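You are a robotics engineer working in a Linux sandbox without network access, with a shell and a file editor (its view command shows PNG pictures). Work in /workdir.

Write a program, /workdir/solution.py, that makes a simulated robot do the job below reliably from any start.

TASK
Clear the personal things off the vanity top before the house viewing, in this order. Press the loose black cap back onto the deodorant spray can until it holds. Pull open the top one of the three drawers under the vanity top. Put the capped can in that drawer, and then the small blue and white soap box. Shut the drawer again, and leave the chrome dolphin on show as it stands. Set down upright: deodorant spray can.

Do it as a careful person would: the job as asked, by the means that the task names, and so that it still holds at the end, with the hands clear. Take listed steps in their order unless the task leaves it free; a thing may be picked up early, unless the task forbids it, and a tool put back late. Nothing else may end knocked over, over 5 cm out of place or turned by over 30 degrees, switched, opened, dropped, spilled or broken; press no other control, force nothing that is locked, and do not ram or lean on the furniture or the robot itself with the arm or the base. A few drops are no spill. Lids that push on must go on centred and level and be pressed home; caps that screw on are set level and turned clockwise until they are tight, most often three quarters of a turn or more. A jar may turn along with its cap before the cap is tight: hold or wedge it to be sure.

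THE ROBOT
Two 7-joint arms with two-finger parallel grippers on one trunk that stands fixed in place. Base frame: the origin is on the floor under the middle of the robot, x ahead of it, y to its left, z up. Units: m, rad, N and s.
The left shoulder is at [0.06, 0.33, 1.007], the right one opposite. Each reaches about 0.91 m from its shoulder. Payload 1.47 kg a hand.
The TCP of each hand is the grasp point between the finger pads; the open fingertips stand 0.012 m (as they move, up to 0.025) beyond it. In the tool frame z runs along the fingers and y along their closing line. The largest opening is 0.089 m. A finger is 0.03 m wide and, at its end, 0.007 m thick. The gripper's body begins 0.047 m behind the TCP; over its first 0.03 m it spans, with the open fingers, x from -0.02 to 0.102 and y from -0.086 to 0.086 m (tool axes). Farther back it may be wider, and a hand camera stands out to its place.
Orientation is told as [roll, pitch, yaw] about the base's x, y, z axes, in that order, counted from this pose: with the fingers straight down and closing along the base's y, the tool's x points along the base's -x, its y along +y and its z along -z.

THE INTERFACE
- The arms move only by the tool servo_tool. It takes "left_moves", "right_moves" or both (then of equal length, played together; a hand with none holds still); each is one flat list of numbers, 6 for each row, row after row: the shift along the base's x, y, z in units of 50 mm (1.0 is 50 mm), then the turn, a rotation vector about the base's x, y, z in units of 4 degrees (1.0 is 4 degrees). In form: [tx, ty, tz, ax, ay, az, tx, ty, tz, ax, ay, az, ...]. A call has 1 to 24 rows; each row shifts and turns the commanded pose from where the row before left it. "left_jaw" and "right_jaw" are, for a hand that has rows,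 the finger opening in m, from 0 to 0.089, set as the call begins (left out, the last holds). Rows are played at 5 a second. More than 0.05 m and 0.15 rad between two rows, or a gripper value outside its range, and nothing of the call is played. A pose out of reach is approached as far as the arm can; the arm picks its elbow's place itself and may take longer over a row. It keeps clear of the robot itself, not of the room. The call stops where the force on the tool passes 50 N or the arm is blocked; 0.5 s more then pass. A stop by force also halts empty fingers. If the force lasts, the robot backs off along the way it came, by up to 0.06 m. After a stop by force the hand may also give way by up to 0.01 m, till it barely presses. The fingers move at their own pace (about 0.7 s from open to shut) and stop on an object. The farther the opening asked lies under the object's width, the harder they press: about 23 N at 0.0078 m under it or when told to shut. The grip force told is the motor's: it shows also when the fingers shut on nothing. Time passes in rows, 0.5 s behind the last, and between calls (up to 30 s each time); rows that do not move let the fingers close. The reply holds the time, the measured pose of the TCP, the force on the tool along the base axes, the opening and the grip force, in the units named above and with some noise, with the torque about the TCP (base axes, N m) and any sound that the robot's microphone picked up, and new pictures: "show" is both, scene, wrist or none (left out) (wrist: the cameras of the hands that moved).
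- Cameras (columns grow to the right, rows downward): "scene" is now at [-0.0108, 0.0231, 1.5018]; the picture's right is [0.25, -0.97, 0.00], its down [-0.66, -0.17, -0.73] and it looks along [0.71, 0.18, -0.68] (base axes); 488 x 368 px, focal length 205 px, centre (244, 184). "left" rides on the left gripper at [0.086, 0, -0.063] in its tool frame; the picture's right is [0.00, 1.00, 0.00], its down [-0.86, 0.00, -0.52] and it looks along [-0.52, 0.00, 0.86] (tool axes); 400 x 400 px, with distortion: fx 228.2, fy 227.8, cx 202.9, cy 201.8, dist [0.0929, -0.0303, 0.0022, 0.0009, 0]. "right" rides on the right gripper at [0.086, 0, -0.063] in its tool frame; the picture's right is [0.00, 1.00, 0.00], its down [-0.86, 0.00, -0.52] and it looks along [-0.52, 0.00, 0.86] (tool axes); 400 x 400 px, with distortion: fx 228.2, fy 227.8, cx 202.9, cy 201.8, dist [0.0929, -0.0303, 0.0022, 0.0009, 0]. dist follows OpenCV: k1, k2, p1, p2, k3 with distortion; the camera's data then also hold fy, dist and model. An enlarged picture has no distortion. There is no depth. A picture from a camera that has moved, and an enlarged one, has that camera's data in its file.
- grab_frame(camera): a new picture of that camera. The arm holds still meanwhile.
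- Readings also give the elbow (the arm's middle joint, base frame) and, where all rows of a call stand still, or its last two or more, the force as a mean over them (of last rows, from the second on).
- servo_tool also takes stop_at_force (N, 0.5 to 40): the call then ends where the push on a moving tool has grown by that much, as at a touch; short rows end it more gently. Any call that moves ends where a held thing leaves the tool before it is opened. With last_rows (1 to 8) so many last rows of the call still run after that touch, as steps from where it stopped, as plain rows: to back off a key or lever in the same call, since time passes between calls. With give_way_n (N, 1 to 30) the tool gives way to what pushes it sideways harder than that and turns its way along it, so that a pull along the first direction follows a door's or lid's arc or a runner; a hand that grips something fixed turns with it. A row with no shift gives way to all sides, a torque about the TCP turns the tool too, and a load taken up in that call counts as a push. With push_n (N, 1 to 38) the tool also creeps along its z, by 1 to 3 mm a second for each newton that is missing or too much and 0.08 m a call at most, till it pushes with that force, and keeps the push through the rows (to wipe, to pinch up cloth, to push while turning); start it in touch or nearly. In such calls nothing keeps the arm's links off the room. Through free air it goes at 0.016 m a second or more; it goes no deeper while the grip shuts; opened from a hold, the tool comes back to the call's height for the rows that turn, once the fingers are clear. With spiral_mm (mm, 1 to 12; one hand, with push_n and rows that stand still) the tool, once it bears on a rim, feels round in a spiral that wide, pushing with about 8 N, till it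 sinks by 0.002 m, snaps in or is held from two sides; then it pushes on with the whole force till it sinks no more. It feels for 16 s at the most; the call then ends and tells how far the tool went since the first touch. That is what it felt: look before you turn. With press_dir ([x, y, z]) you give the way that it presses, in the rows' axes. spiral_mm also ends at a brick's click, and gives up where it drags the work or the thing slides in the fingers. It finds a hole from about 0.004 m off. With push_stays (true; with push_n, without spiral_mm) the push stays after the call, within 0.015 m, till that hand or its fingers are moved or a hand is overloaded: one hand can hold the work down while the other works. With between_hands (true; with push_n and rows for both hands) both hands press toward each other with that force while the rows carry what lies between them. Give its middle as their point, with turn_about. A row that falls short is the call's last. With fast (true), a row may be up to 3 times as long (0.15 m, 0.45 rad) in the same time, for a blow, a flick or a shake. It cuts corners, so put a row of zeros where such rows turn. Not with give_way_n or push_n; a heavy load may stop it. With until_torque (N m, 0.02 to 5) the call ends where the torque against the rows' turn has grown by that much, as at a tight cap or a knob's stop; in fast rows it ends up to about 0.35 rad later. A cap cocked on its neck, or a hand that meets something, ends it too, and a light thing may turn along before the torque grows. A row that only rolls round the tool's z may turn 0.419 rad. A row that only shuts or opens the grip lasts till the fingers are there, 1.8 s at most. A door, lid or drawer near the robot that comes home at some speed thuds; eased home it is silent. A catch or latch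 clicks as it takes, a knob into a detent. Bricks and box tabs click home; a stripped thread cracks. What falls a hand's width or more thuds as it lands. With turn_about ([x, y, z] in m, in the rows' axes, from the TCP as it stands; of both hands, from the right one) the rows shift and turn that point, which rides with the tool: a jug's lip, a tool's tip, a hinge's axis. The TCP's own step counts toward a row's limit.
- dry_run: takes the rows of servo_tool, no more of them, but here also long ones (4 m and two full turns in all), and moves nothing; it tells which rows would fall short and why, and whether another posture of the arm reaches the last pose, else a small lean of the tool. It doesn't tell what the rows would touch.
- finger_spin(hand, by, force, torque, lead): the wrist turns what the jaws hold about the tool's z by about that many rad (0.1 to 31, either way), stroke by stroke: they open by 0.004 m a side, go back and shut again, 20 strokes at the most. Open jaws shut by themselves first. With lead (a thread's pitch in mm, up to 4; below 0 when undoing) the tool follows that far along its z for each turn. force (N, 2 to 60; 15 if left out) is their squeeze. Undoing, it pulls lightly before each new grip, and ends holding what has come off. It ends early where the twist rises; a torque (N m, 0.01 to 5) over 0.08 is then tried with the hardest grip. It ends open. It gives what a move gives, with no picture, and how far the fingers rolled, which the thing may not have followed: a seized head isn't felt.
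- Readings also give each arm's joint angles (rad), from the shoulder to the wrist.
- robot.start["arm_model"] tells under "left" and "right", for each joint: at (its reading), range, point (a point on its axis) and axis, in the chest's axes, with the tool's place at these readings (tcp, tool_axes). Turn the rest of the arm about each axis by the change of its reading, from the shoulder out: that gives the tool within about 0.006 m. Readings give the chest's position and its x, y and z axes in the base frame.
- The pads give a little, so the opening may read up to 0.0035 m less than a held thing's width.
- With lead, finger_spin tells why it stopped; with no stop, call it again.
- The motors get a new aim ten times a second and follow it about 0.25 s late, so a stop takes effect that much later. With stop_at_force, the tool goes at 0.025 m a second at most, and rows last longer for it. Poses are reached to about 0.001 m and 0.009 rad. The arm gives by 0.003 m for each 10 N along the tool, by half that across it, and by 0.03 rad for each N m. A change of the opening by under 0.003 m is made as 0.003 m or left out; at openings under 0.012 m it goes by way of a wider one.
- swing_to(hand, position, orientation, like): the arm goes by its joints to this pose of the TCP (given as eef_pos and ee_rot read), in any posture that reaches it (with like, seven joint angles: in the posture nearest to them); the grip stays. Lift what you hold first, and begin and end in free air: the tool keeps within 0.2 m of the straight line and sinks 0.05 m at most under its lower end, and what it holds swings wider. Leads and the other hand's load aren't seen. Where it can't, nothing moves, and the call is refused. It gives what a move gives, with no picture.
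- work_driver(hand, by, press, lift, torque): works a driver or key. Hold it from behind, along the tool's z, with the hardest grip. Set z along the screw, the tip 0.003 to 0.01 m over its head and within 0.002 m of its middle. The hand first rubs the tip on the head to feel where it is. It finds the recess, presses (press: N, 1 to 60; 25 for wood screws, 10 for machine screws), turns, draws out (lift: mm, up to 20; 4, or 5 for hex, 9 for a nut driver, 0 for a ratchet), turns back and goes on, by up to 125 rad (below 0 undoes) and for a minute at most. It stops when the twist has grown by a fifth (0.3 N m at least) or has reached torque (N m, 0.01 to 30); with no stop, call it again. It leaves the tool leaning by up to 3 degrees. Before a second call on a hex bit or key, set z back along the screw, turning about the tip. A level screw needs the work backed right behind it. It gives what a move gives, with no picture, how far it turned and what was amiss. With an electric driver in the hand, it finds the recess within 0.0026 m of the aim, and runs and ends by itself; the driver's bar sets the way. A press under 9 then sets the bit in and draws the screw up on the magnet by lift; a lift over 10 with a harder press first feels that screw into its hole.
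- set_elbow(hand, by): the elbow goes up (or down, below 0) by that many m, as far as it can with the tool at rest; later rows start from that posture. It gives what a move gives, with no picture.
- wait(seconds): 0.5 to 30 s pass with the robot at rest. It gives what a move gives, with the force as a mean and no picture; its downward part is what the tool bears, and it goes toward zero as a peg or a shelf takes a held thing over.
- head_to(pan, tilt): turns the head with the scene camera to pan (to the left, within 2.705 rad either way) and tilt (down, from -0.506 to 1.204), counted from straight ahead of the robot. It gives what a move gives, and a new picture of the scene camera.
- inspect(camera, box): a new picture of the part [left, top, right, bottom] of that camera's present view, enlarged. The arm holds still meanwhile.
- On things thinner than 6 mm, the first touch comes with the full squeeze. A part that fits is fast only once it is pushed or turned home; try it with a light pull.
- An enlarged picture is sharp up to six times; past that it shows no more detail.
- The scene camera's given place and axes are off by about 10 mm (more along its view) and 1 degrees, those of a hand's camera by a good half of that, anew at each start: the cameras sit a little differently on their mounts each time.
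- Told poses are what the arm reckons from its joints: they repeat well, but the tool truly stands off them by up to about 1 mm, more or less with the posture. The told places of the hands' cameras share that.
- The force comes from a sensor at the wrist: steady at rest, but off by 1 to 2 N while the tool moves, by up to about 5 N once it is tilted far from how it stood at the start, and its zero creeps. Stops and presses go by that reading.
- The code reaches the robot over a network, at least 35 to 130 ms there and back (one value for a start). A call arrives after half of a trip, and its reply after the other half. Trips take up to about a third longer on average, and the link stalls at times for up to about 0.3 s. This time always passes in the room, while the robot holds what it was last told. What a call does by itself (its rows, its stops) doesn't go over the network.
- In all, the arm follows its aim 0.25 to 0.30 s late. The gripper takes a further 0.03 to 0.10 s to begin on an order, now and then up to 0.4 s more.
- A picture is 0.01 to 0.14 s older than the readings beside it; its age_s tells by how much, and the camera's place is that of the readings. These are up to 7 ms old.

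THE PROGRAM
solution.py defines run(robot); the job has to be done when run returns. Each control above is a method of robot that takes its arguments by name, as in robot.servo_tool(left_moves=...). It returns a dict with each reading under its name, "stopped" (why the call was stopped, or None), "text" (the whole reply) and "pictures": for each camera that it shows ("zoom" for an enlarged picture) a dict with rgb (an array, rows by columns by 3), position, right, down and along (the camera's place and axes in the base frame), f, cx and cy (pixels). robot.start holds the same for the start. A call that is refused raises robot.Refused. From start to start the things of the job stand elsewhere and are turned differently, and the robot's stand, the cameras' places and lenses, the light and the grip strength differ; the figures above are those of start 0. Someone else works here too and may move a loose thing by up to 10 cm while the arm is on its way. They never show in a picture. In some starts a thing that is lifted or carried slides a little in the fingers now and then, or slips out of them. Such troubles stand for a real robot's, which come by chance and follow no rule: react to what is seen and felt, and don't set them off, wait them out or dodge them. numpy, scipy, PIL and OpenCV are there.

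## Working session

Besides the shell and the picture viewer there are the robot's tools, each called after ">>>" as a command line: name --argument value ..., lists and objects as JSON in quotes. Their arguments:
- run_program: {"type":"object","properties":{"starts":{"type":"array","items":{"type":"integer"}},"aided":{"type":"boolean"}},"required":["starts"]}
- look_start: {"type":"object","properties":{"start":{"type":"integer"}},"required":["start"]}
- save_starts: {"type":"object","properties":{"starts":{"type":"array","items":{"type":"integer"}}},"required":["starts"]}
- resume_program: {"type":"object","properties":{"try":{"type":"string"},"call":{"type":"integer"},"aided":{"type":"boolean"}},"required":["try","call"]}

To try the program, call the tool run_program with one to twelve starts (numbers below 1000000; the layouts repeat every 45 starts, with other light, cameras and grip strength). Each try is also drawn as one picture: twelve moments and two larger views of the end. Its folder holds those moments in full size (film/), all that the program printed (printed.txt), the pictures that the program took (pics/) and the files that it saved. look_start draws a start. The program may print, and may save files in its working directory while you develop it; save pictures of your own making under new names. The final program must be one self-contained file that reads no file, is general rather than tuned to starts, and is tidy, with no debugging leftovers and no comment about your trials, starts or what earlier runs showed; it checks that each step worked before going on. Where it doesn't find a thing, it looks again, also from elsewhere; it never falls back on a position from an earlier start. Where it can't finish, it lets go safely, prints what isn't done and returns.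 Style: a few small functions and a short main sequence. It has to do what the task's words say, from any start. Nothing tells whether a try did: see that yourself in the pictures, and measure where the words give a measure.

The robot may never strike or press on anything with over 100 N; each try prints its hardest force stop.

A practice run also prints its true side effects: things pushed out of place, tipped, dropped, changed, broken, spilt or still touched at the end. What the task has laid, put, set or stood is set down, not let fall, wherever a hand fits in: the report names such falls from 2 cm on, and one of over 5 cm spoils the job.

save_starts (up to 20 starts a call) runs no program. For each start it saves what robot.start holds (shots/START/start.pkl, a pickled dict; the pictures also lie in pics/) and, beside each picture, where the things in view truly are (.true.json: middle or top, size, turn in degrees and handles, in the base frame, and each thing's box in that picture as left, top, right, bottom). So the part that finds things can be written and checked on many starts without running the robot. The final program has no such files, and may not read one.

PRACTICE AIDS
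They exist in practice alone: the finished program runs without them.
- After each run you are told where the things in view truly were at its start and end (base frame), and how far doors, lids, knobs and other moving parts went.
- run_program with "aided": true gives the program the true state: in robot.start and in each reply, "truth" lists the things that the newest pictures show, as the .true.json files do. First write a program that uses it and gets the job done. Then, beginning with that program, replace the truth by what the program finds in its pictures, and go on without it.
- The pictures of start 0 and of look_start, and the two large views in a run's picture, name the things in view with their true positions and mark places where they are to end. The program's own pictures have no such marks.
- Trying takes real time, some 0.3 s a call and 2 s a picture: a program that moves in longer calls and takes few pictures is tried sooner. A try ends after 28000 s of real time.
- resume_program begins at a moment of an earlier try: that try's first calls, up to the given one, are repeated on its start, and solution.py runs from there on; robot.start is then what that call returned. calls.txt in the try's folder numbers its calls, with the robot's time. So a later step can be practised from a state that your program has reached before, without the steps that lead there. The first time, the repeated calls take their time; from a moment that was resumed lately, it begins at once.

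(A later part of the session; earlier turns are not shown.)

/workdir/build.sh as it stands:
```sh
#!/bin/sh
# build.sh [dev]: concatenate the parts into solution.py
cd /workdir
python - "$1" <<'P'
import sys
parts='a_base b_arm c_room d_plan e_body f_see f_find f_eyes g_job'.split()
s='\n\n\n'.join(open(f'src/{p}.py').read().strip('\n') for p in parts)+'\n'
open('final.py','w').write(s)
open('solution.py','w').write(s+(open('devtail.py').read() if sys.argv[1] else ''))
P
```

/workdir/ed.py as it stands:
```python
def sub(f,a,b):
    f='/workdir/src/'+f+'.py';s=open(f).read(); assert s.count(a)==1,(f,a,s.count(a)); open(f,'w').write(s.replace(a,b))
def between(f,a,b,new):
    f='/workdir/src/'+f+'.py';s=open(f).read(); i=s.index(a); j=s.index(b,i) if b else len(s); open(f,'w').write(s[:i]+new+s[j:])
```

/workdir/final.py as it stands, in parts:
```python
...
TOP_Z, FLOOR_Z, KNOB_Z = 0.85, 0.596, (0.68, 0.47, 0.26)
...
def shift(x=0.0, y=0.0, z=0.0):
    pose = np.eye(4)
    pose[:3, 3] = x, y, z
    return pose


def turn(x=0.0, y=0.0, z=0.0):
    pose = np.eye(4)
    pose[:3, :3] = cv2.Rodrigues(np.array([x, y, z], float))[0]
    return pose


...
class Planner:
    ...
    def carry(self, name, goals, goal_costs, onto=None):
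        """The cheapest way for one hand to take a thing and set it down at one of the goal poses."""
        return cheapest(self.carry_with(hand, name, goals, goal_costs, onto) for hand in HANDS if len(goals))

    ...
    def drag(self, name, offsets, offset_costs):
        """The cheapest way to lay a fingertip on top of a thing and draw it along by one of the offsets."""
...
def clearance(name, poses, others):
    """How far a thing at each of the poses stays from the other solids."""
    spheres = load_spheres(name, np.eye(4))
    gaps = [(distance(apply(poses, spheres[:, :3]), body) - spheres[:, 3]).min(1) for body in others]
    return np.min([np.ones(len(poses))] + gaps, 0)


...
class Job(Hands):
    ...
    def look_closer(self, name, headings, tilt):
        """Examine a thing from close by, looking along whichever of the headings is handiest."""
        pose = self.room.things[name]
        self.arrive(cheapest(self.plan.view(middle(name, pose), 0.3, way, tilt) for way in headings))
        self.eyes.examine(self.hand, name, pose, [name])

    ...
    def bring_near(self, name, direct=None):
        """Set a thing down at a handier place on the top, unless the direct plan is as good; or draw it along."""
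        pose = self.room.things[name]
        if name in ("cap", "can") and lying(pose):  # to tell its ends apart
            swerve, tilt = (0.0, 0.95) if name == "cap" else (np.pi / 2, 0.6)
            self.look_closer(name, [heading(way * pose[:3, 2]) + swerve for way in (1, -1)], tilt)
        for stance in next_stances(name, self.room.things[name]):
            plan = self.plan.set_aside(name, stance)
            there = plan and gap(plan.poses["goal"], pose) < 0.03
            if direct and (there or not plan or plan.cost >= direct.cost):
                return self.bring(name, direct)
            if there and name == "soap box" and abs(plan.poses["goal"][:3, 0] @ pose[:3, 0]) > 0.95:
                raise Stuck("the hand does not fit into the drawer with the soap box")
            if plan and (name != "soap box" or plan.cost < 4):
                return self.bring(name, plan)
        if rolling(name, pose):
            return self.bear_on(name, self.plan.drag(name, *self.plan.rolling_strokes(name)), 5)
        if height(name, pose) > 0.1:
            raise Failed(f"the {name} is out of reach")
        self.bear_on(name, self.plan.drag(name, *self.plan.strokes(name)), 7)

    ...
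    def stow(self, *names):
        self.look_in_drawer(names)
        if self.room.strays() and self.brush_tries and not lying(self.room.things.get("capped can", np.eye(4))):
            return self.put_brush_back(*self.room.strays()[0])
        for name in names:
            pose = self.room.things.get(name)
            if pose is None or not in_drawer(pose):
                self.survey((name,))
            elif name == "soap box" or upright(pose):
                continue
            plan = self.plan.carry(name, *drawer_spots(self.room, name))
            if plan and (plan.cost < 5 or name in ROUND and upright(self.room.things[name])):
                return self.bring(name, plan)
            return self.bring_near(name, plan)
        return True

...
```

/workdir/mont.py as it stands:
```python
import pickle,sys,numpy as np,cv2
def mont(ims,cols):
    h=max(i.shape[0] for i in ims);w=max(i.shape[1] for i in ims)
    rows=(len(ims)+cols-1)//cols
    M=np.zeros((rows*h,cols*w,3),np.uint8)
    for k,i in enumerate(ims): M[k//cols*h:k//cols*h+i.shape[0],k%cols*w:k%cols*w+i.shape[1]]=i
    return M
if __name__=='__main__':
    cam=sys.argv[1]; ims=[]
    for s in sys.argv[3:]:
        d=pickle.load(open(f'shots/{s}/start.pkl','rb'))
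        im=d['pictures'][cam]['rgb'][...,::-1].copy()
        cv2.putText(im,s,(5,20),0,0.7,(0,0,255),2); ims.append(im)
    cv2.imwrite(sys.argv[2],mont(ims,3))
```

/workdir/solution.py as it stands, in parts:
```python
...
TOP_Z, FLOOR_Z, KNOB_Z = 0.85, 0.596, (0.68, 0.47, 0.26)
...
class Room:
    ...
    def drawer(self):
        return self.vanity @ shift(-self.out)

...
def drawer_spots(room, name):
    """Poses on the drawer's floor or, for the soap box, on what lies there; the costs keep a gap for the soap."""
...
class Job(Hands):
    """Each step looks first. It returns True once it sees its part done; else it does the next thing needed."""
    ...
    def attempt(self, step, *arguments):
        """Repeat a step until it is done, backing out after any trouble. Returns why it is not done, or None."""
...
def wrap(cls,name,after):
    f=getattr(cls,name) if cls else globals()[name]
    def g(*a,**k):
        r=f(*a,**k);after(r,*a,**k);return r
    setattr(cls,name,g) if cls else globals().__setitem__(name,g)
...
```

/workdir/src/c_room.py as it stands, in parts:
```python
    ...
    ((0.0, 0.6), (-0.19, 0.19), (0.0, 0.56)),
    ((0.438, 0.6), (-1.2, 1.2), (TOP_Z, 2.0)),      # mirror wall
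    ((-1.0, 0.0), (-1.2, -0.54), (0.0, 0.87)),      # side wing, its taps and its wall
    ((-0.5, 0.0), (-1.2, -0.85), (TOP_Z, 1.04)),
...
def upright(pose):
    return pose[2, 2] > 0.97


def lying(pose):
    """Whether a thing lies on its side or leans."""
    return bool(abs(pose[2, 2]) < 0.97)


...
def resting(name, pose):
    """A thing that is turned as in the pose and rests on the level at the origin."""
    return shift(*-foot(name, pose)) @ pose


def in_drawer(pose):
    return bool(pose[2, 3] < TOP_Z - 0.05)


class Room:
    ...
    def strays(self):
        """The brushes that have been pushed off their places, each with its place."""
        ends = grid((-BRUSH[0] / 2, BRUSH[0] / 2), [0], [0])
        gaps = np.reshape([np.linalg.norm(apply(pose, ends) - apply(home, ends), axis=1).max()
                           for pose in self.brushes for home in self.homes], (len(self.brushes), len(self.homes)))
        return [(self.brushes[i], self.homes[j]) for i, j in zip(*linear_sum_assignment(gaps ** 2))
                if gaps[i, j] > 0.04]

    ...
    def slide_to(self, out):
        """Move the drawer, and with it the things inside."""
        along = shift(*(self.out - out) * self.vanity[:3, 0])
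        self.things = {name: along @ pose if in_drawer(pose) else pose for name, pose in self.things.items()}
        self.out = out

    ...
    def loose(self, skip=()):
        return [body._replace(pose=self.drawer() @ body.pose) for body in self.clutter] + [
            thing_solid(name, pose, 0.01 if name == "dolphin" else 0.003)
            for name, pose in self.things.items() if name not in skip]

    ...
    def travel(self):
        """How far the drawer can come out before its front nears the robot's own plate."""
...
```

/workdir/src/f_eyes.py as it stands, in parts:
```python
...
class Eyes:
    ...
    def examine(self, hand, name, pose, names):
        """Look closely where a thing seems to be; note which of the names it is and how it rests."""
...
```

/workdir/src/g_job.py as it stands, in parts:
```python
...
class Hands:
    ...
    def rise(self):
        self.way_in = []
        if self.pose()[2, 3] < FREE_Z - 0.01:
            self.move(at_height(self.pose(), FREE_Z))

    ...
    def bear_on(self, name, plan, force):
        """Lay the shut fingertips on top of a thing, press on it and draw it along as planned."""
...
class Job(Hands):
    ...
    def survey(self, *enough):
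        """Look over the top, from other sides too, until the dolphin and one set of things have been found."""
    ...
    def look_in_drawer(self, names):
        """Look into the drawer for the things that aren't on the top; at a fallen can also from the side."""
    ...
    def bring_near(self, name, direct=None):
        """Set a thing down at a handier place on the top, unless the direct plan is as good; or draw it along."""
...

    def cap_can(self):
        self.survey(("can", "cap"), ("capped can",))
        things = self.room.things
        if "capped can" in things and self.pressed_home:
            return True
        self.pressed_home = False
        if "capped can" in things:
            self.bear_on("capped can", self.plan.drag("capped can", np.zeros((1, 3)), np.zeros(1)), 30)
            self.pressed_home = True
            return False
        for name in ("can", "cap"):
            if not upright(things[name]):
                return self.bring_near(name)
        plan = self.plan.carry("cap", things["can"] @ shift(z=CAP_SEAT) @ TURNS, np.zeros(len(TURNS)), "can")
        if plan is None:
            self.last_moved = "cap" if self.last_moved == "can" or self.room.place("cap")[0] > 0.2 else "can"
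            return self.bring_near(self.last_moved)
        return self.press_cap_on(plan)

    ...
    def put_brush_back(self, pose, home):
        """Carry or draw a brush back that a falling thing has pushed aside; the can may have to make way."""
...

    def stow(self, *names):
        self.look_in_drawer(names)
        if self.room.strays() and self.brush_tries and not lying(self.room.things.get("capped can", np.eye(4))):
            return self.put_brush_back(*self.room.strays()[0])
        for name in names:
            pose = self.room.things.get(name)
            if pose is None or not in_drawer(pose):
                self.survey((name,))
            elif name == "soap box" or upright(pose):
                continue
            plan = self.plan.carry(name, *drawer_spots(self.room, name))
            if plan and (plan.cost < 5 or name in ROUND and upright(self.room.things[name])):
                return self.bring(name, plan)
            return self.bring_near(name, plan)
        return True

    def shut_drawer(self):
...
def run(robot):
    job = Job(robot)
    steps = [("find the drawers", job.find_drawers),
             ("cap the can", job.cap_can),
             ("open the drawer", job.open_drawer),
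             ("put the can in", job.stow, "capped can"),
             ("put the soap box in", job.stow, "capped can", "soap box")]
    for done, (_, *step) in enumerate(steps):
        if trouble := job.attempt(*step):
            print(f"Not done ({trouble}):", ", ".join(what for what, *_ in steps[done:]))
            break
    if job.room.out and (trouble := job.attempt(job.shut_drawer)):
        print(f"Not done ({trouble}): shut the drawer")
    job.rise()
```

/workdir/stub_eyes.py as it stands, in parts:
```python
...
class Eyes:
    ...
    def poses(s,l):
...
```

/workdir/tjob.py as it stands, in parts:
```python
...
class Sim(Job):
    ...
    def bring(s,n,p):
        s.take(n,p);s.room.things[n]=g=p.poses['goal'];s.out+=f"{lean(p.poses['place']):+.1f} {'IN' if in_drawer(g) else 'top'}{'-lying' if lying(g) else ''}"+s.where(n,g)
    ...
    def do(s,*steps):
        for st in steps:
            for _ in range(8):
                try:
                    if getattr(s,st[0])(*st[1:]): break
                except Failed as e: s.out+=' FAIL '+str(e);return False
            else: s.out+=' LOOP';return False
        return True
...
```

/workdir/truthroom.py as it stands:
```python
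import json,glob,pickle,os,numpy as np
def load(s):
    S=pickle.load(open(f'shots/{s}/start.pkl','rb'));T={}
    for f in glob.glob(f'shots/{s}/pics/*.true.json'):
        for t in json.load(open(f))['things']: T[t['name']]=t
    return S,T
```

View /workdir/v/a.png

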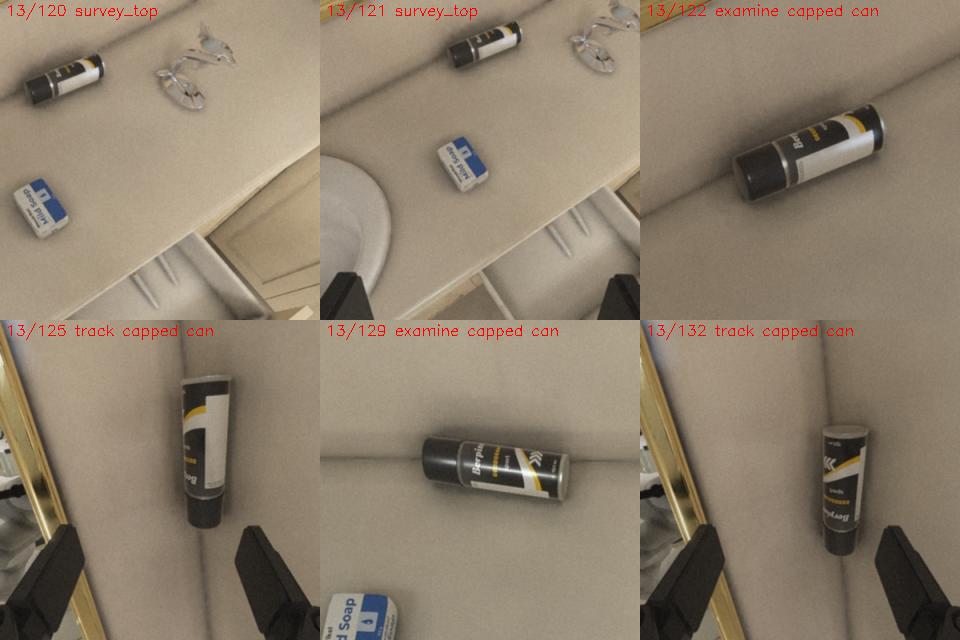

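```bash
cd /workdir && cat ttop.py && cat > p.py <<'E'
from ed import *
sub('c_room','''    ((0.438, 0.6), (-1.2, 1.2), (TOP_Z, 2.0)),      # mirror wall
''','''    ((0.438, 0.6), (-1.2, 1.2), (TOP_Z, 2.0)),      # back wall and its mirror
    ((0.422, 0.6), (-1.2, 1.2), (0.98, 2.0)),
''')
between('g_job','    def cap_can(self):','        plan = self.plan.carry("cap"','''    def cap_can(self):
        if self.room.out:
            self.look_in_drawer(("can", "cap"))
        self.survey(("can", "cap"), ("capped can",))
        things = self.room.things
        if "capped can" in things:
            done = self.pressed_home or not upright(things["capped can"])  # a loose cap would have come off
            if not done:
                self.bear_on("capped can", self.plan.drag("capped can", np.zeros((1, 3)), np.zeros(1)), 30)
            self.pressed_home = True
            return done
        self.pressed_home = False
        for name in ("can", "cap"):
            if not upright(things[name]) or in_drawer(things[name]):
                return self.bring_near(name)
''')
between('g_job','    def stow(self','            plan = self.plan.carry(name, *drawer','''    def stow(self, *names):
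        if not self.pressed_home and not self.cap_can():
            return False
        self.look_in_drawer(names)
        if self.room.strays() and self.brush_tries and not lying(self.room.things.get("capped can", np.eye(4))):
            return self.put_brush_back(*self.room.strays()[0])
        for name in names:
            pose = self.room.things.get(name)
            if pose is None or not in_drawer(pose):
                self.survey((name,), *[("can",), ("cap",)] * (name == "capped can"))
            elif name == "soap box" or upright(pose):
                continue
            if name not in self.room.things:  # the cap has come off again
                self.pressed_home = False
                return False
''')
sub('g_job','''    job.rise()''','''    if job.room.strays():
        print("Not done: a brush in the drawer was pushed aside and is not back in its place")
    job.rise()''')
E
python p.py; sed -n '/def survey/,/def look_closer/p' src/g_job.py
```

```text
# ttop.py K.. : capped can lying on the counter, drawer open
from tjob import *
import resource
resource.setrlimit(resource.RLIMIT_AS,(3*2**30,3*2**30))
for k in map(int,sys.argv[1:]):
    rng=np.random.default_rng(k);n='capped can'
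    for j in range(5):
        s=Sim(k);room=s.room;del room.things['cap'],room.things['can'];room.slide_to(room.travel())
        while 1:
            c=(rng.uniform(.06,.3),rng.uniform(-.35,.15));a=rng.uniform(0,6.283)
            p=room.vanity@shift(*c,TOP_Z)@turn(z=a)@resting(n,turn(y=np.pi/2))
            if clearance(n,p[None],room.loose())[0]>0.002: break
        room.things[n]=p;t=time.time()
        s.do(('stow',n))
        print(j,np.round(c,3),round(np.degrees(a)),s.out,f'{time.time()-t:.0f}s',resource.getrusage(0).ru_maxrss//1000,'MB',flush=True)
    def survey(self, *enough):
        """Look over the top, from other sides too, until the dolphin and one set of things have been found."""
        room = self.room
        for k, (y, swerve) in enumerate(((-0.13, 0.0), (0.0, -0.6), (-0.25, 0.6))):
            self.arrive(self.plan.view(apply(room.vanity, (0.25, y, 0.92)), 0.5, room.ahead() + swerve, 0.85))
            if k == 0:
                room.forget_top()
            self.eyes.survey_top(self.hand)
            missing = min((set(names) - set(room.things) for names in enough), key=len)
            if not missing and "dolphin" in room.things:
                break
        if missing:
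            raise Stuck("not found: " + ", ".join(missing))

    def look_closer(self, name, headings, tilt):
```

```bash
cd /workdir && export OMP_NUM_THREADS=1 OPENBLAS_NUM_THREADS=1 && cat > p.py <<'E'
from ed import *
sub('g_job','''                self.survey((name,), *[("can",), ("cap",)] * (name == "capped can"))
            elif name == "soap box" or upright(pose):
                continue
            if name not in self.room.things:  # the cap has come off again
                self.pressed_home = False
                return False
''','''                self.survey((name,))
            elif name == "soap box" or upright(pose):
                continue
''')
sub('g_job','''        if missing:
            raise Stuck''','''        if missing:
            self.pressed_home &= {"can", "cap"}.isdisjoint(room.things)  # a fall may have knocked the cap off
            raise Stuck''')
sub('g_job','''        self.eyes.examine(self.hand, name, pose, [name])''','''        self.eyes.examine(self.hand, name, pose, ("can", "capped can") if name == "can" else (name,))''')
sub('g_job','''for way in (1, -1)], tilt)
''','''for way in (1, -1)], tilt)
            if name not in self.room.things:
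                return None
''')
E
python p.py; cat > tback.py <<'E'
from tjob import *
for k in map(int,sys.argv[1:]):
    rng=np.random.default_rng(k);n='capped can'
    for j in range(2):
        s=Sim(k);room=s.room;del room.things['cap'],room.things['can'];room.slide_to(room.travel());s.pressed_home=True
        while 1:
            c=(.415,rng.uniform(-.3,.15));a=np.pi/2*rng.choice([-1,1])+rng.normal(0,.03)
            p=room.vanity@shift(*c,TOP_Z)@turn(z=a)@resting(n,turn(y=np.pi/2))
            if clearance(n,p[None],room.loose())[0]>0.002: break
        room.things[n]=p;t=time.time()
        s.do(('stow',n))
        print(j,np.round(c,3),round(np.degrees(a)),s.out,f'{time.time()-t:.0f}s',flush=True)
E
sed -i 's/^ALL=/Sim.pressed_home=False\nALL=/' tjob.py; grep -n "pressed_home" t*.py | head; (timeout 550 python tback.py 13 1 > o1.txt 2>&1 &) ; timeout 550 python tback.py 2 5 > o2.txt 2>&1; cat o1.txt o2.txt
```

```text
tback.py:5:        s=Sim(k);room=s.room;del room.things['cap'],room.things['can'];room.slide_to(room.travel());s.pressed_home=True
tjob.py:47:Sim.pressed_home=False
0 [0.415 0.089] 92 13 | drag l c19.8 t-0.0[0.415,0.089,0.85]>[0.401,0.169,0.85] | drag l c17.6 t-0.0[0.401,0.169,0.85]>[0.381,0.168,0.85] | capped can l c3.0 t+0.1 L0.10 +1.6 top[0.12,0.0,0.85] | capped can l c1.9 t+0.2 E L0.03 +0.2 IN[0.12,-0.105,0.596] 31s
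1 [ 0.415 -0.182] 92 13 | drag NONE FAIL x 0s
0 [ 0.415 -0.07 ] 91  1 | drag NONE FAIL x 1s
1 [0.415 0.127] 92  1 | drag NONE FAIL x 0s
0 [ 0.415 -0.182] -91  2 | drag NONE FAIL x 0s
1 [ 0.415 -0.259] -87  2 | drag NONE FAIL x 0s
0 [0.415 0.062] -90  5 | drag l c29.3 t-0.0[0.415,0.062,0.85]>[0.403,0.122,0.85] | drag l c27.7 t-0.0[0.403,0.122,0.85]>[0.383,0.122,0.85] | drag l c23.9 t-0.0[0.383,0.122,0.85]>[0.363,0.123,0.85] | drag l c21.9 t-0.0[0.363,0.123,0.85]>[0.343,0.123,0.85] | capped can l c3.1 t+0.2 L0.04 +0.2 top-lying[0.11,-0.06,0.85] | capped can l c2.2 t+0.2 L0.10 +1.8 top[0.12,-0.18,0.85] | capped can r c2.0 t+0.5 E L0.03 +0.5 IN[0.12,-0.105,0.596] 48s
1 [ 0.415 -0.171] 92  5 | drag r c74.9 t+0.0[0.415,-0.171,0.85]>[0.402,-0.132,0.85] | drag r c34.3 t+0.0[0.402,-0.132,0.85]>[0.382,-0.133,0.85] | drag r c26.9 t+1.0[0.382,-0.133,0.85]>[0.362,-0.133,0.85] | drag r c23.0 t+0.0[0.362,-0.133,0.85]>[0.348,-0.074,0.85] | drag r c20.9 t-0.0[0.348,-0.074,0.85]>[0.334,-0.034,0.85] | drag l c18.5 t-0.0[0.334,-0.034,0.85]>[0.32,0.045,0.85] | capped can l c2.8 t+0.2 L0.11 -1.4 top[0.12,-0.18,0.85] | capped can r c2.0 t+0.5 E L0.03 +0.5 IN[0.12,-0.105,0.596] LOOP 33s
```

```bash
cd /workdir && export OMP_NUM_THREADS=1 OPENBLAS_NUM_THREADS=1 && (timeout 500 python tjob.py 0 3 8 14 22 26 > o1.txt 2>&1 &) ; timeout 500 python tjob.py 13 16 25 27 42 44 > o2.txt 2>&1; sleep 20; cat o1.txt o2.txt | cut -c1-330; cat > x7.py <<'E'
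for _n in('bring','bear_on'): wrap(Hands,_n,lambda r,s,name,plan,*a,_n=_n:print('  ',_n,name,'' if _n=='bear_on' else ('in' if in_drawer(plan.poses['goal']) else 'top')+' lying'*lying(plan.poses['goal'])))
def _run(robot):
    J=Job(robot);room=J.room
    J.attempt(J.find_drawers);J.survey(('can','cap'));J.attempt(J.open_drawer);J.look_in_drawer([])
    G,C=drawer_spots(room,'can')
    if int(abs(robot.start['left_eef_pos'][0])*1e4)%2:
        G=np.array([room.drawer()@shift(x,y,FLOOR_Z)@turn(z=a)@resting('can',turn(y=np.pi/2)) for x in(.15,.17) for y in(.06,.1) for a in(0,.3,-.3,np.pi)]);C=np.zeros(len(G))
    J.bring('can',J.plan.carry('can',G,C));room.things.pop('can');room.things.pop('cap');J.pressed_home=True
    print(J.attempt(J.stow,'capped can'),J.attempt(J.stow,'capped can','soap box'),J.attempt(J.shut_drawer))
E
./build.sh dev; cat x7.py >> solution.py
```

```text
 0 | cap r c1.2 t+0.9 L0.19  rK0.28 | capped can r c2.3 t+0.7 E L0.03 +0.7 IN[0.12,-0.105,0.596] | drag l c0.6 t+0.8[0.219,0.076,0.85]>[0.06,0.18,0.85] | soap box l c1.3 t-0.0 E L0.04 -0.0 IN[0.18,0.075,0.596] rK0.00 22s
 3 | cap r c1.4 t-0.3 L0.19  lK0.24 lR0.28 | capped can r c2.0 t+0.5 E L0.03 +0.5 IN[0.12,-0.105,0.596] | drag l c0.6 t+1.1[0.325,0.02,0.85]>[0.06,-0.3,0.85] | soap box r c1.3 t+0.2 E L0.03 +0.2 IN[0.16,0.075,0.596] lR0.12 rK0.00 37s
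 8 | cap l c2.9 t+1.1 L0.19  lK0.28 | capped can r c2.6 t+0.9 E L0.03 +0.9 IN[0.14,-0.105,0.596] | soap box l c1.5 t+0.2 E L0.04 +0.2 IN[0.16,0.075,0.596] lK0.00 13s
14 | cap r c0.9 t+0.2 L0.19  rK0.20 | capped can r c3.5 t+1.1 E L0.03 +1.1 IN[0.14,-0.105,0.596] | soap box r c1.6 t+0.2 L0.03 +0.2 top[0.06,0.06,0.85] | soap box r c7.5 t-0.0 E L0.07 -0.0 IN[0.14,0.075,0.626] lK-0.00 26s
22 | cap r c1.6 t+1.1 L0.19  rK0.18 lR0.28 | capped can r c3.0 t+0.9 E L0.04 +0.9 IN[0.16,-0.105,0.596] | drag r c0.6 t+1.1[0.354,0.035,0.85]>[0.06,0.18,0.85] | soap box l c1.3 t-0.0 E L0.03 -0.0 IN[0.2,0.075,0.596] lR0.12 rK0.00 30s
26 | cap r c1.7 t+0.9 L0.20  lK0.24 lR0.28 | capped can l c2.0 t+0.5 E L0.03 +0.5 IN[0.12,-0.105,0.596] | drag l c0.6 t+0.8[0.306,0.113,0.85]>[0.06,0.18,0.85] | soap box l c1.3 t-0.0 E L0.04 -0.0 IN[0.18,0.075,0.596] lR0.12 rK0.00 37s
13 | cap r c5.4 t+1.1 L0.19  lK0.28 | capped can l c2.0 t+0.5 E L0.03 +0.5 IN[0.12,-0.105,0.596] | soap box l c1.3 t-0.0 E L0.04 -0.0 IN[0.16,0.075,0.596] lK0.00 29s
16 | cap l c0.9 t+0.9 L0.20  lK0.24 lR0.28 | capped can l c2.4 t+0.7 E L0.03 +0.7 IN[0.12,-0.105,0.596] | soap box l c1.4 t+0.5 E L0.04 +0.5 IN[0.16,0.075,0.596] lR0.12 rK0.00 14s
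25 | cap r c2.3 t-0.3 L0.19  lK0.24 lR0.28 | capped can l c2.0 t+0.5 E L0.03 +0.5 IN[0.12,-0.105,0.596] | drag l c0.6 t+1.0[0.306,0.059,0.85]>[0.06,-0.3,0.85] | soap box r c1.3 t-0.0 L0.04 -0.0 IN[0.16,0.075,0.596] lR0.12 rK0.00 41s
27 | cap r c2.5 t+0.7 L0.19  rK0.28 | capped can r c2.0 t+0.7 E L0.03 +0.7 IN[0.12,-0.105,0.596] | drag l c0.6 t+0.8[0.259,0.047,0.85]>[0.06,0.18,0.85] | soap box l c1.3 t-0.0 E L0.04 -0.0 IN[0.18,0.075,0.596] rK0.00 30s
42 | cap l c0.9 t+0.7 L0.19  lK0.28 | capped can l c2.5 t+0.7 E L0.04 +0.7 IN[0.12,-0.105,0.596] | soap box l c1.4 t+0.2 E L0.04 +0.2 IN[0.18,0.075,0.596] lK0.00 19s
44 | cap r c0.9 t+0.2 L0.19  rK0.26 | capped can r c2.7 t+0.7 E L0.03 +0.7 IN[0.14,-0.105,0.596] | soap box r c1.6 t-0.0 E L0.04 -0.0 IN[0.14,0.075,0.596] rK0.00 15s
```

>>> run_program --starts '[5,6]' --aided true

```text
start 5: the program ran to its end; ended at 914 s after 336 calls; force stops 0; side effects: none; picture: runs/043_start5/film.png
truly, at the start (base frame, m): deodorant can middle [0.631, -0.075, 0.927], turned -88.0 degrees; vanity top drawer middle [0.693, 0.01, 0.638], slid to 0.0 (shut 0.0, open 0.293); soap box middle [0.644, 0.142, 0.867], turned 110.0 degrees
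truly, at the end (base frame, m): vanity top drawer middle [0.693, 0.01, 0.638], slid to -0.0 (shut 0.0, open 0.293); soap box middle [0.712, 0.085, 0.613], turned 89.0 degrees
truly, parts that move: vanity top drawer slides from 0 (shut) to 293 (open) mm: 0 at the start, 0 to 273.1 on the way, -0 at the end; vanity middle drawer slides from 0 (shut) to 293 (open) mm: 0 at the start, 0 to 0 on the way, 0 at the end; side basin cold tap turns from 0 (shut) to 90 (open) degrees: 0 at the start, 0 to 0 on the way, 0 at the end; side basin right door turns from 0 (shut) to 100 (open) degrees: 0 at the start, 0 to 0 on the way, 0 at the end
   bring can in
 trouble 366.2 #32 not found: capped can
   bring can top
   bring capped can in
   bring soap box in
None None None
 t 913.5 pics 78 real 1056

start 6: the program ran to its end; ended at 143 s after 59 calls; force stops 0; side effects: none; picture: runs/043_start6/film.png
truly, at the start (base frame, m): deodorant can middle [0.791, 0.012, 0.927], turned -43.0 degrees; vanity top drawer middle [0.743, 0.06, 0.638], slid to 0.0 (shut 0.0, open 0.293); soap box middle [0.772, 0.216, 0.867], turned 151.0 degrees
truly, at the end (base frame, m): deodorant can middle [0.791, 0.012, 0.927], turned -43.0 degrees; vanity top drawer middle [0.467, 0.06, 0.638], slid to 0.2756 (shut 0.0, open 0.293); vanity top drawer top [0.528, 0.06, 0.596], turned -90.0 degrees; soap box middle [0.772, 0.216, 0.867], turned 151.0 degrees
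truly, parts that move: vanity top drawer slides from 0 (shut) to 293 (open) mm: 0 at the start, 0 to 275.6 on the way, 275.6 at the end; side basin cold tap turns from 0 (shut) to 90 (open) degrees: 0 at the start, 0 to 0 on the way, 0 at the end; vanity middle drawer slides from 0 (shut) to 293 (open) mm: 0 at the start, 0 to 0 on the way, 0 at the end
 trouble 142.8 #10 no way to reach it was found
Traceback (most recent call last):
  File "solution.py", line 1892, in run
    try: _run(robot)
         ~~~~^^^^^^^
  File "solution.py", line 1903, in _run
    J.bring('can',J.plan.carry('can',G,C));room.things.pop('can');room.things.pop('cap');J.pressed_home=True
    ~~~~~~~^^^^^^^^^^^^^^^^^^^^^^^^^^^^^^^
  File "solution.py", line 1854, in g
    r=f(*a,**k);after(r,*a,**k);return r
  File "solution.py", line 1599, in bring
    self.take(name, plan)
    ~~~~~~~~~^^^^^^^^^^^^
  File "solution.py", line 1563, in take
    self.arrive(plan)
    ~~~~~~~~~~~^^^^^^
  File "solution.py", line 1534, in arrive
    raise Failed("no way to reach it was found")
<run_path>.Failed: no way to reach it was found
 t 142.8 pics 11 real 159
```

```bash
cd /workdir && ./build.sh && awk 'length>114' solution.py | head; python -m pyflakes solution.py 2>&1 | head; python - <<'E'
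import ast,re
s=open('/workdir/solution.py').read();t=ast.parse(s)
names=[n.name for n in ast.walk(t) if isinstance(n,(ast.FunctionDef,ast.ClassDef))]+[x.id for n in t.body if isinstance(n,ast.Assign) for tg in n.targets for x in ast.walk(tg) if isinstance(x,ast.Name)]
print([n for n in set(names) if len(re.findall(r'\b'+n+r'\b',s))<2])
E
cp solution.py keep_clean2.py; wc -l solution.py
```

```text
python3.13: No module named pyflakes
[]
1845 solution.py
```

>>> run_program --starts '[312,313,314,315,316,317,318,319,320,321,322,323]'

```text
start 312: the program ran to its end; ended at 690 s after 284 calls; force stops 0; side effects: none; picture: runs/044_start312/film.png
truly, at the start (base frame, m): deodorant can middle [0.856, 0.27, 0.927], turned -61.0 degrees; vanity top drawer middle [0.624, 0.285, 0.638], slid to 0.0 (shut 0.0, open 0.293); soap box middle [0.568, 0.264, 0.867], turned -40.0 degrees
truly, at the end (base frame, m): deodorant can middle [0.669, 0.177, 0.673], turned -149.0 degrees; vanity top drawer middle [0.624, 0.285, 0.638], slid to -0.0 (shut 0.0, open 0.293); soap box middle [0.585, 0.351, 0.613], turned -91.0 degrees
truly, parts that move: vanity top drawer slides from 0 (shut) to 293 (open) mm: 0 at the start, 0 to 270.2 on the way, -0 at the end; side basin cold tap turns from 0 (shut) to 90 (open) degrees: 0 at the start, 0 to 0 on the way, 0 at the end; vanity middle drawer slides from 0 (shut) to 293 (open) mm: 0 at the start, 0 to 0 on the way, 0 at the end; side basin right door turns from 0 (shut) to 100 (open) degrees: 0 at the start, 0 to 0 on the way, 0 at the end

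start 313: the program ran to its end; ended at 632 s after 259 calls; force stops 0; side effects: none; picture: runs/044_start313/film.png
truly, at the start (base frame, m): deodorant can middle [0.763, 0.058, 0.927], turned -17.0 degrees; vanity top drawer middle [0.793, 0.06, 0.638], slid to 0.0 (shut 0.0, open 0.293); soap box middle [0.85, 0.237, 0.867], turned -28.0 degrees
truly, at the end (base frame, m): deodorant can middle [0.752, -0.046, 0.673], turned -107.0 degrees; vanity top drawer middle [0.793, 0.06, 0.638], slid to -0.0 (shut 0.0, open 0.293); soap box middle [0.812, 0.105, 0.613], turned -90.0 degrees
truly, parts that move: vanity top drawer slides from 0 (shut) to 293 (open) mm: 0 at the start, 0 to 272.2 on the way, -0 at the end; vanity middle drawer slides from 0 (shut) to 293 (open) mm: 0 at the start, 0 to 0 on the way, 0 at the end; side basin cold tap turns from 0 (shut) to 90 (open) degrees: 0 at the start, 0 to 0 on the way, 0 at the end; side basin right door turns from 0 (shut) to 100 (open) degrees: 0 at the start, 0 to 0 on the way, 0 at the end

start 314: the program ran to its end; ended at 519 s after 208 calls; force stops 0; side effects: none; picture: runs/044_start314/film.png
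truly, at the start (base frame, m): deodorant can middle [0.631, -0.639, 0.927], turned 12.0 degrees; vanity top drawer middle [0.603, -0.518, 0.638], slid to 0.0 (shut 0.0, open 0.293); soap box middle [0.566, -0.718, 0.867], turned -96.0 degrees; chrome dolphin middle [0.334, -0.898, 0.918], turned 135.0 degrees; lid middle [0.445, -0.658, 0.871], turned 135.0 degrees
truly, at the end (base frame, m): vanity top drawer middle [0.603, -0.518, 0.638], slid to 0.0 (shut 0.0, open 0.293); window basin hot tap middle [-0.334, -0.907, 0.919], turned to 0.0 degrees (shut 0.0, open 90.0)
truly, parts that move: vanity top drawer slides from 0 (shut) to 293 (open) mm: 0 at the start, 0 to 251.6 on the way, 0 at the end; vanity middle drawer slides from 0 (shut) to 293 (open) mm: 0 at the start, 0 to 0 on the way, 0 at the end; side basin right door turns from 0 (shut) to 100 (open) degrees: 0 at the start, 0 to 0 on the way, 0 at the end; window basin hot tap turns from 0 (shut) to 90 (open) degrees: 0 at the start, 0 to 0 on the way, 0 at the end

start 315: the program ran to its end; ended at 738 s after 290 calls; force stops 0; side effects: none; picture: runs/044_start315/film.png
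truly, at the start (base frame, m): deodorant can middle [0.84, -0.035, 0.927], turned 92.0 degrees; vanity top drawer middle [0.793, 0.06, 0.638], slid to 0.0 (shut 0.0, open 0.293); soap box middle [0.851, 0.136, 0.867], turned 96.0 degrees
truly, at the end (base frame, m): deodorant can middle [0.751, -0.044, 0.673], turned -162.0 degrees; vanity top drawer middle [0.793, 0.06, 0.638], slid to -0.0 (shut 0.0, open 0.293); soap box middle [0.811, 0.135, 0.613], turned 60.0 degrees
truly, parts that move: vanity top drawer slides from 0 (shut) to 293 (open) mm: 0 at the start, 0 to 272.2 on the way, -0 at the end; vanity middle drawer slides from 0 (shut) to 293 (open) mm: 0 at the start, 0 to 0 on the way, 0 at the end; side basin cold tap turns from 0 (shut) to 90 (open) degrees: 0 at the start, 0 to 0 on the way, 0 at the end; side basin right door turns from 0 (shut) to 100 (open) degrees: 0 at the start, 0 to 0 on the way, 0 at the end

start 316: the program ran to its end; ended at 571 s after 227 calls; force stops 0; side effects: none; picture: runs/044_start316/film.png
truly, at the start (base frame, m): deodorant can middle [0.66, -0.103, 0.927], turned 171.0 degrees; vanity top drawer middle [0.793, 0.06, 0.638], slid to 0.0 (shut 0.0, open 0.293); soap box middle [0.792, 0.146, 0.867], turned -139.0 degrees
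truly, at the end (base frame, m): deodorant can middle [0.751, -0.047, 0.673], turned 126.0 degrees; vanity top drawer middle [0.793, 0.06, 0.638], slid to -0.0 (shut 0.0, open 0.293); soap box middle [0.791, 0.136, 0.613], turned -75.0 degrees
truly, parts that move: vanity top drawer slides from 0 (shut) to 293 (open) mm: 0 at the start, 0 to 272.7 on the way, -0 at the end; window basin hot tap turns from 0 (shut) to 90 (open) degrees: 0 at the start, 0 to 0 on the way, 0 at the end; side basin cold tap turns from 0 (shut) to 90 (open) degrees: 0 at the start, 0 to 0 on the way, 0 at the end; side basin hot tap turns from 0 (shut) to 90 (open) degrees: 0 at the start, 0 to 0 on the way, 0 at the end; vanity middle drawer slides from 0 (shut) to 293 (open) mm: 0 at the start, 0 to 0 on the way, 0 at the end; side basin right door turns from 0 (shut) to 100 (open) degrees: 0 at the start, 0 to 0 on the way, 0 at the end

start 317: the program ran to its end; ended at 621 s after 250 calls; force stops 0; side effects: none; picture: runs/044_start317/film.png
truly, at the start (base frame, m): deodorant can middle [0.731, -0.236, 0.927], turned -169.0 degrees; vanity top drawer middle [0.743, 0.06, 0.638], slid to 0.0 (shut 0.0, open 0.293); soap box middle [0.874, 0.07, 0.867], turned -134.0 degrees; window basin hot tap middle [0.355, -0.878, 0.919], turned to 0.0 degrees (shut 0.0, open 90.0)
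truly, at the end (base frame, m): deodorant can middle [0.701, -0.045, 0.673], turned -79.0 degrees; vanity top drawer middle [0.743, 0.06, 0.638], slid to -0.0 (shut 0.0, open 0.293); soap box middle [0.763, 0.106, 0.613], turned -90.0 degrees
truly, parts that move: vanity top drawer slides from 0 (shut) to 293 (open) mm: 0 at the start, 0 to 275.6 on the way, -0 at the end; window basin hot tap turns from 0 (shut) to 90 (open) degrees: 0 at the start, 0 to 0 on the way, 0 at the end; side basin cold tap turns from 0 (shut) to 90 (open) degrees: 0 at the start, 0 to 0 on the way, 0 at the end; vanity middle drawer slides from 0 (shut) to 293 (open) mm: 0 at the start, 0 to 0 on the way, 0 at the end; side basin right door turns from 0 (shut) to 100 (open) degrees: 0 at the start, 0 to 0 on the way, 0 at the end

start 318: the program ran to its end; ended at 1208 s after 474 calls; force stops 0; side effects: none; picture: runs/044_start318/film.png
truly, at the start (base frame, m): deodorant can middle [0.676, -0.093, 0.927], turned -56.0 degrees; vanity top drawer middle [0.743, 0.01, 0.638], slid to 0.0 (shut 0.0, open 0.293); soap box middle [0.907, 0.03, 0.867], turned 88.0 degrees
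truly, at the end (base frame, m): deodorant can middle [0.702, -0.097, 0.673], turned -157.0 degrees; vanity top drawer middle [0.743, 0.01, 0.638], slid to -0.0 (shut 0.0, open 0.293); soap box middle [0.746, 0.084, 0.613], turned 120.0 degrees
truly, parts that move: vanity top drawer slides from 0 (shut) to 293 (open) mm: 0 at the start, 0 to 275.6 on the way, -0 at the end; window basin hot tap turns from 0 (shut) to 90 (open) degrees: 0 at the start, 0 to 0 on the way, 0 at the end; side basin cold tap turns from 0 (shut) to 90 (open) degrees: 0 at the start, 0 to 0 on the way, 0 at the end; vanity middle drawer slides from 0 (shut) to 293 (open) mm: 0 at the start, 0 to 0 on the way, 0 at the end; side basin right door turns from 0 (shut) to 100 (open) degrees: 0 at the start, 0 to 0 on the way, 0 at the end; side basin hot tap turns from 0 (shut) to 90 (open) degrees: 0 at the start, 0 to 0 on the way, 0 at the end

start 319: the program ran to its end; ended at 564 s after 231 calls; force stops 0; side effects: none; picture: runs/044_start319/film.png
truly, at the start (base frame, m): deodorant can middle [0.815, 0.103, 0.927], turned -84.0 degrees; vanity top drawer middle [0.693, 0.06, 0.638], slid to 0.0 (shut 0.0, open 0.293); soap box middle [0.597, 0.109, 0.867], turned -15.0 degrees; lid middle [0.68, -0.15, 0.871], turned 180.0 degrees
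truly, at the end (base frame, m): deodorant can middle [0.652, -0.045, 0.673], turned 140.0 degrees; vanity top drawer middle [0.693, 0.06, 0.638], slid to -0.0 (shut 0.0, open 0.293); soap box middle [0.714, 0.134, 0.613], turned -45.0 degrees
truly, parts that move: vanity top drawer slides from 0 (shut) to 293 (open) mm: 0 at the start, 0 to 276.3 on the way, -0 at the end; side basin cold tap turns from 0 (shut) to 90 (open) degrees: 0 at the start, 0 to 0 on the way, 0 at the end; side basin hot tap turns from 0 (shut) to 90 (open) degrees: 0 at the start, 0 to 0 on the way, 0 at the end; vanity middle drawer slides from 0 (shut) to 293 (open) mm: 0 at the start, 0 to 0 on the way, 0 at the end; side basin right door turns from 0 (shut) to 100 (open) degrees: 0 at the start, 0 to 0 on the way, 0 at the end

start 320: the program ran to its end; ended at 816 s after 330 calls; force stops 0; side effects: none; picture: runs/044_start320/film.png
truly, at the start (base frame, m): deodorant can middle [0.631, -0.075, 0.927], turned -88.0 degrees; vanity top drawer middle [0.693, 0.01, 0.638], slid to 0.0 (shut 0.0, open 0.293); soap box middle [0.644, 0.142, 0.867], turned 110.0 degrees; lid middle [0.68, -0.2, 0.871], turned 180.0 degrees
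truly, at the end (base frame, m): deodorant can middle [0.692, -0.127, 0.673], turned -134.0 degrees; vanity top drawer middle [0.693, 0.01, 0.638], slid to -0.0 (shut 0.0, open 0.293); soap box middle [0.711, 0.084, 0.613], turned 90.0 degrees
truly, parts that move: vanity top drawer slides from 0 (shut) to 293 (open) mm: 0 at the start, 0 to 276.9 on the way, -0 at the end; side basin cold tap turns from 0 (shut) to 90 (open) degrees: 0 at the start, 0 to 0 on the way, 0 at the end; vanity middle drawer slides from 0 (shut) to 293 (open) mm: 0 at the start, 0 to 0 on the way, 0 at the end; side basin right door turns from 0 (shut) to 100 (open) degrees: 0 at the start, 0 to 0 on the way, 0 at the end

start 321: the program ran to its end; ended at 568 s after 227 calls; force stops 0; side effects: none; picture: runs/044_start321/film.png
truly, at the start (base frame, m): deodorant can middle [0.791, 0.012, 0.927], turned -43.0 degrees; vanity top drawer middle [0.743, 0.06, 0.638], slid to 0.0 (shut 0.0, open 0.293); soap box middle [0.772, 0.216, 0.867], turned 151.0 degrees
truly, at the end (base frame, m): deodorant can middle [0.702, -0.043, 0.673], turned -118.0 degrees; vanity top drawer middle [0.743, 0.06, 0.638], slid to -0.0 (shut 0.0, open 0.293); soap box middle [0.762, 0.108, 0.613], turned 90.0 degrees
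truly, parts that move: vanity top drawer slides from 0 (shut) to 293 (open) mm: 0 at the start, 0 to 275.1 on the way, -0 at the end; side basin cold tap turns from 0 (shut) to 90 (open) degrees: 0 at the start, 0 to 0 on the way, 0 at the end; vanity middle drawer slides from 0 (shut) to 293 (open) mm: 0 at the start, 0 to 0 on the way, 0 at the end; side basin right door turns from 0 (shut) to 100 (open) degrees: 0 at the start, 0 to 0 on the way, 0 at the end

start 322: the program ran to its end; ended at 539 s after 225 calls; force stops 0; side effects: none; picture: runs/044_start322/film.png
truly, at the start (base frame, m): deodorant can middle [0.826, 0.123, 0.927], turned 89.0 degrees; vanity top drawer middle [0.743, 0.06, 0.638], slid to 0.0 (shut 0.0, open 0.293); soap box middle [0.838, -0.048, 0.867], turned 163.0 degrees
truly, at the end (base frame, m): deodorant can middle [0.703, -0.047, 0.673], turned 0.0 degrees; vanity top drawer middle [0.743, 0.06, 0.638], slid to -0.0 (shut 0.0, open 0.293); soap box middle [0.782, 0.104, 0.613], turned 135.0 degrees
truly, parts that move: vanity top drawer slides from 0 (shut) to 293 (open) mm: 0 at the start, 0 to 274.7 on the way, -0 at the end; side basin cold tap turns from 0 (shut) to 90 (open) degrees: 0 at the start, 0 to 0 on the way, 0 at the end; side basin hot tap turns from 0 (shut) to 90 (open) degrees: 0 at the start, 0 to 0 on the way, 0 at the end; vanity middle drawer slides from 0 (shut) to 293 (open) mm: 0 at the start, 0 to 0 on the way, 0 at the end; side basin right door turns from 0 (shut) to 100 (open) degrees: 0 at the start, 0 to 0 on the way, 0 at the end

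start 323: the program ran to its end; ended at 606 s after 241 calls; force stops 0; side effects: none; picture: runs/044_start323/film.png
truly, at the start (base frame, m): deodorant can middle [0.869, -0.018, 0.927], turned -9.0 degrees; vanity top drawer middle [0.695, 0.214, 0.638], slid to 0.0 (shut 0.0, open 0.293); soap box middle [0.754, 0.293, 0.867], turned 116.0 degrees
truly, at the end (base frame, m): deodorant can middle [0.754, 0.125, 0.673], turned -85.0 degrees; vanity top drawer middle [0.695, 0.214, 0.638], slid to -0.0 (shut 0.0, open 0.293); soap box middle [0.627, 0.246, 0.613], turned -15.0 degrees
truly, parts that move: vanity top drawer slides from 0 (shut) to 293 (open) mm: 0 at the start, 0 to 269.8 on the way, -0 at the end; side basin cold tap turns from 0 (shut) to 90 (open) degrees: 0 at the start, 0 to 0 on the way, 0 at the end; side basin hot tap turns from 0 (shut) to 90 (open) degrees: 0 at the start, 0 to 0 on the way, 0 at the end; vanity middle drawer slides from 0 (shut) to 293 (open) mm: 0 at the start, 0 to 0 on the way, 0 at the end; side basin right door turns from 0 (shut) to 100 (open) degrees: 0 at the start, 0 to 0 on the way, 0 at the end
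```

```bash
cd /workdir && cmp solution.py keep_clean2.py && echo same; for s in $(seq 312 323); do d=runs/044_start$s; echo "== $s printed: [$(cat $d/printed.txt 2>/dev/null)] pics $(ls $d/pics | grep -c png)"; done; ls runs/044_start314; head -5 runs/044_start314/calls.txt | cut -c1-250; grep -ciE "left the tool|thud|snap" runs/044_start3*/calls.txt
```

```text
same
== 312 printed: [] pics 65
== 313 printed: [] pics 65
== 314 printed: [] pics 46
== 315 printed: [] pics 74
== 316 printed: [] pics 55
== 317 printed: [] pics 53
== 318 printed: [] pics 91
== 319 printed: [] pics 46
== 320 printed: [] pics 60
== 321 printed: [] pics 46
== 322 printed: [] pics 47
== 323 printed: [] pics 55
calls.txt
film
film.png
pics
printed.txt
solution.py
1 0.1 s inspect
2 2.2 s swing_to
3 4.8 s swing_to
4 7.4 s swing_to
5 7.5 s inspect
runs/044_start312/calls.txt:0
runs/044_start313/calls.txt:0
runs/044_start314/calls.txt:0
runs/044_start315/calls.txt:0
runs/044_start316/calls.txt:0
runs/044_start317/calls.txt:0
runs/044_start318/calls.txt:0
runs/044_start319/calls.txt:0
runs/044_start320/calls.txt:0
runs/044_start321/calls.txt:0
runs/044_start322/calls.txt:0
runs/044_start323/calls.txt:0
```

View /workdir/runs/044_start314/film.png

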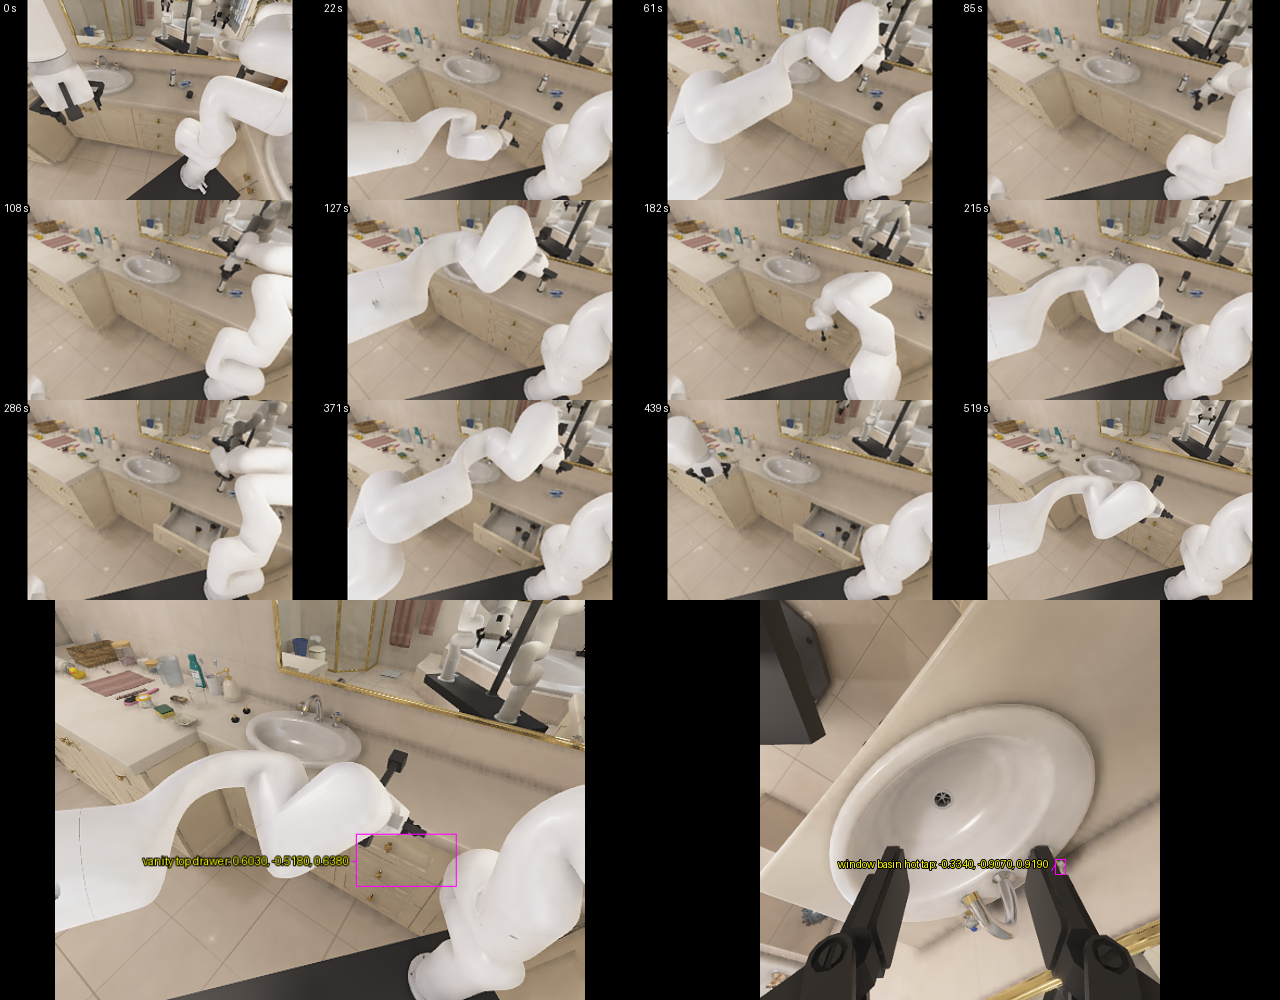

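```bash
cd /workdir && ls runs/044_start314/pics | tail -12; cat > endv.py <<'E'
# endv.py RUN starts.. : last drawer view, can close-up and soap close-up of each try
import sys,glob,cv2,numpy as np
from mont import mont
ims=[]
for s in sys.argv[2:]:
    F=sorted(glob.glob(f'runs/{int(sys.argv[1]):03d}_start{s}/pics/*.png'))
    for f in F[-4:-1]:
        im=cv2.resize(cv2.imread(f),(250,250),interpolation=cv2.INTER_AREA);cv2.putText(im,f"{s} {f.split('/')[-1][:-4]}",(4,14),0,.45,(0,0,255));ims.append(im)
cv2.imwrite('v/a.png',mont(ims,6))
E
python endv.py 44 $(seq 312 323)
```

```text
189_zoom.json
189_zoom.png
191_zoom.json
191_zoom.png
213_zoom.json
213_zoom.png
214_zoom.json
214_zoom.png
215_zoom.json
215_zoom.png
244_zoom.json
244_zoom.png
```

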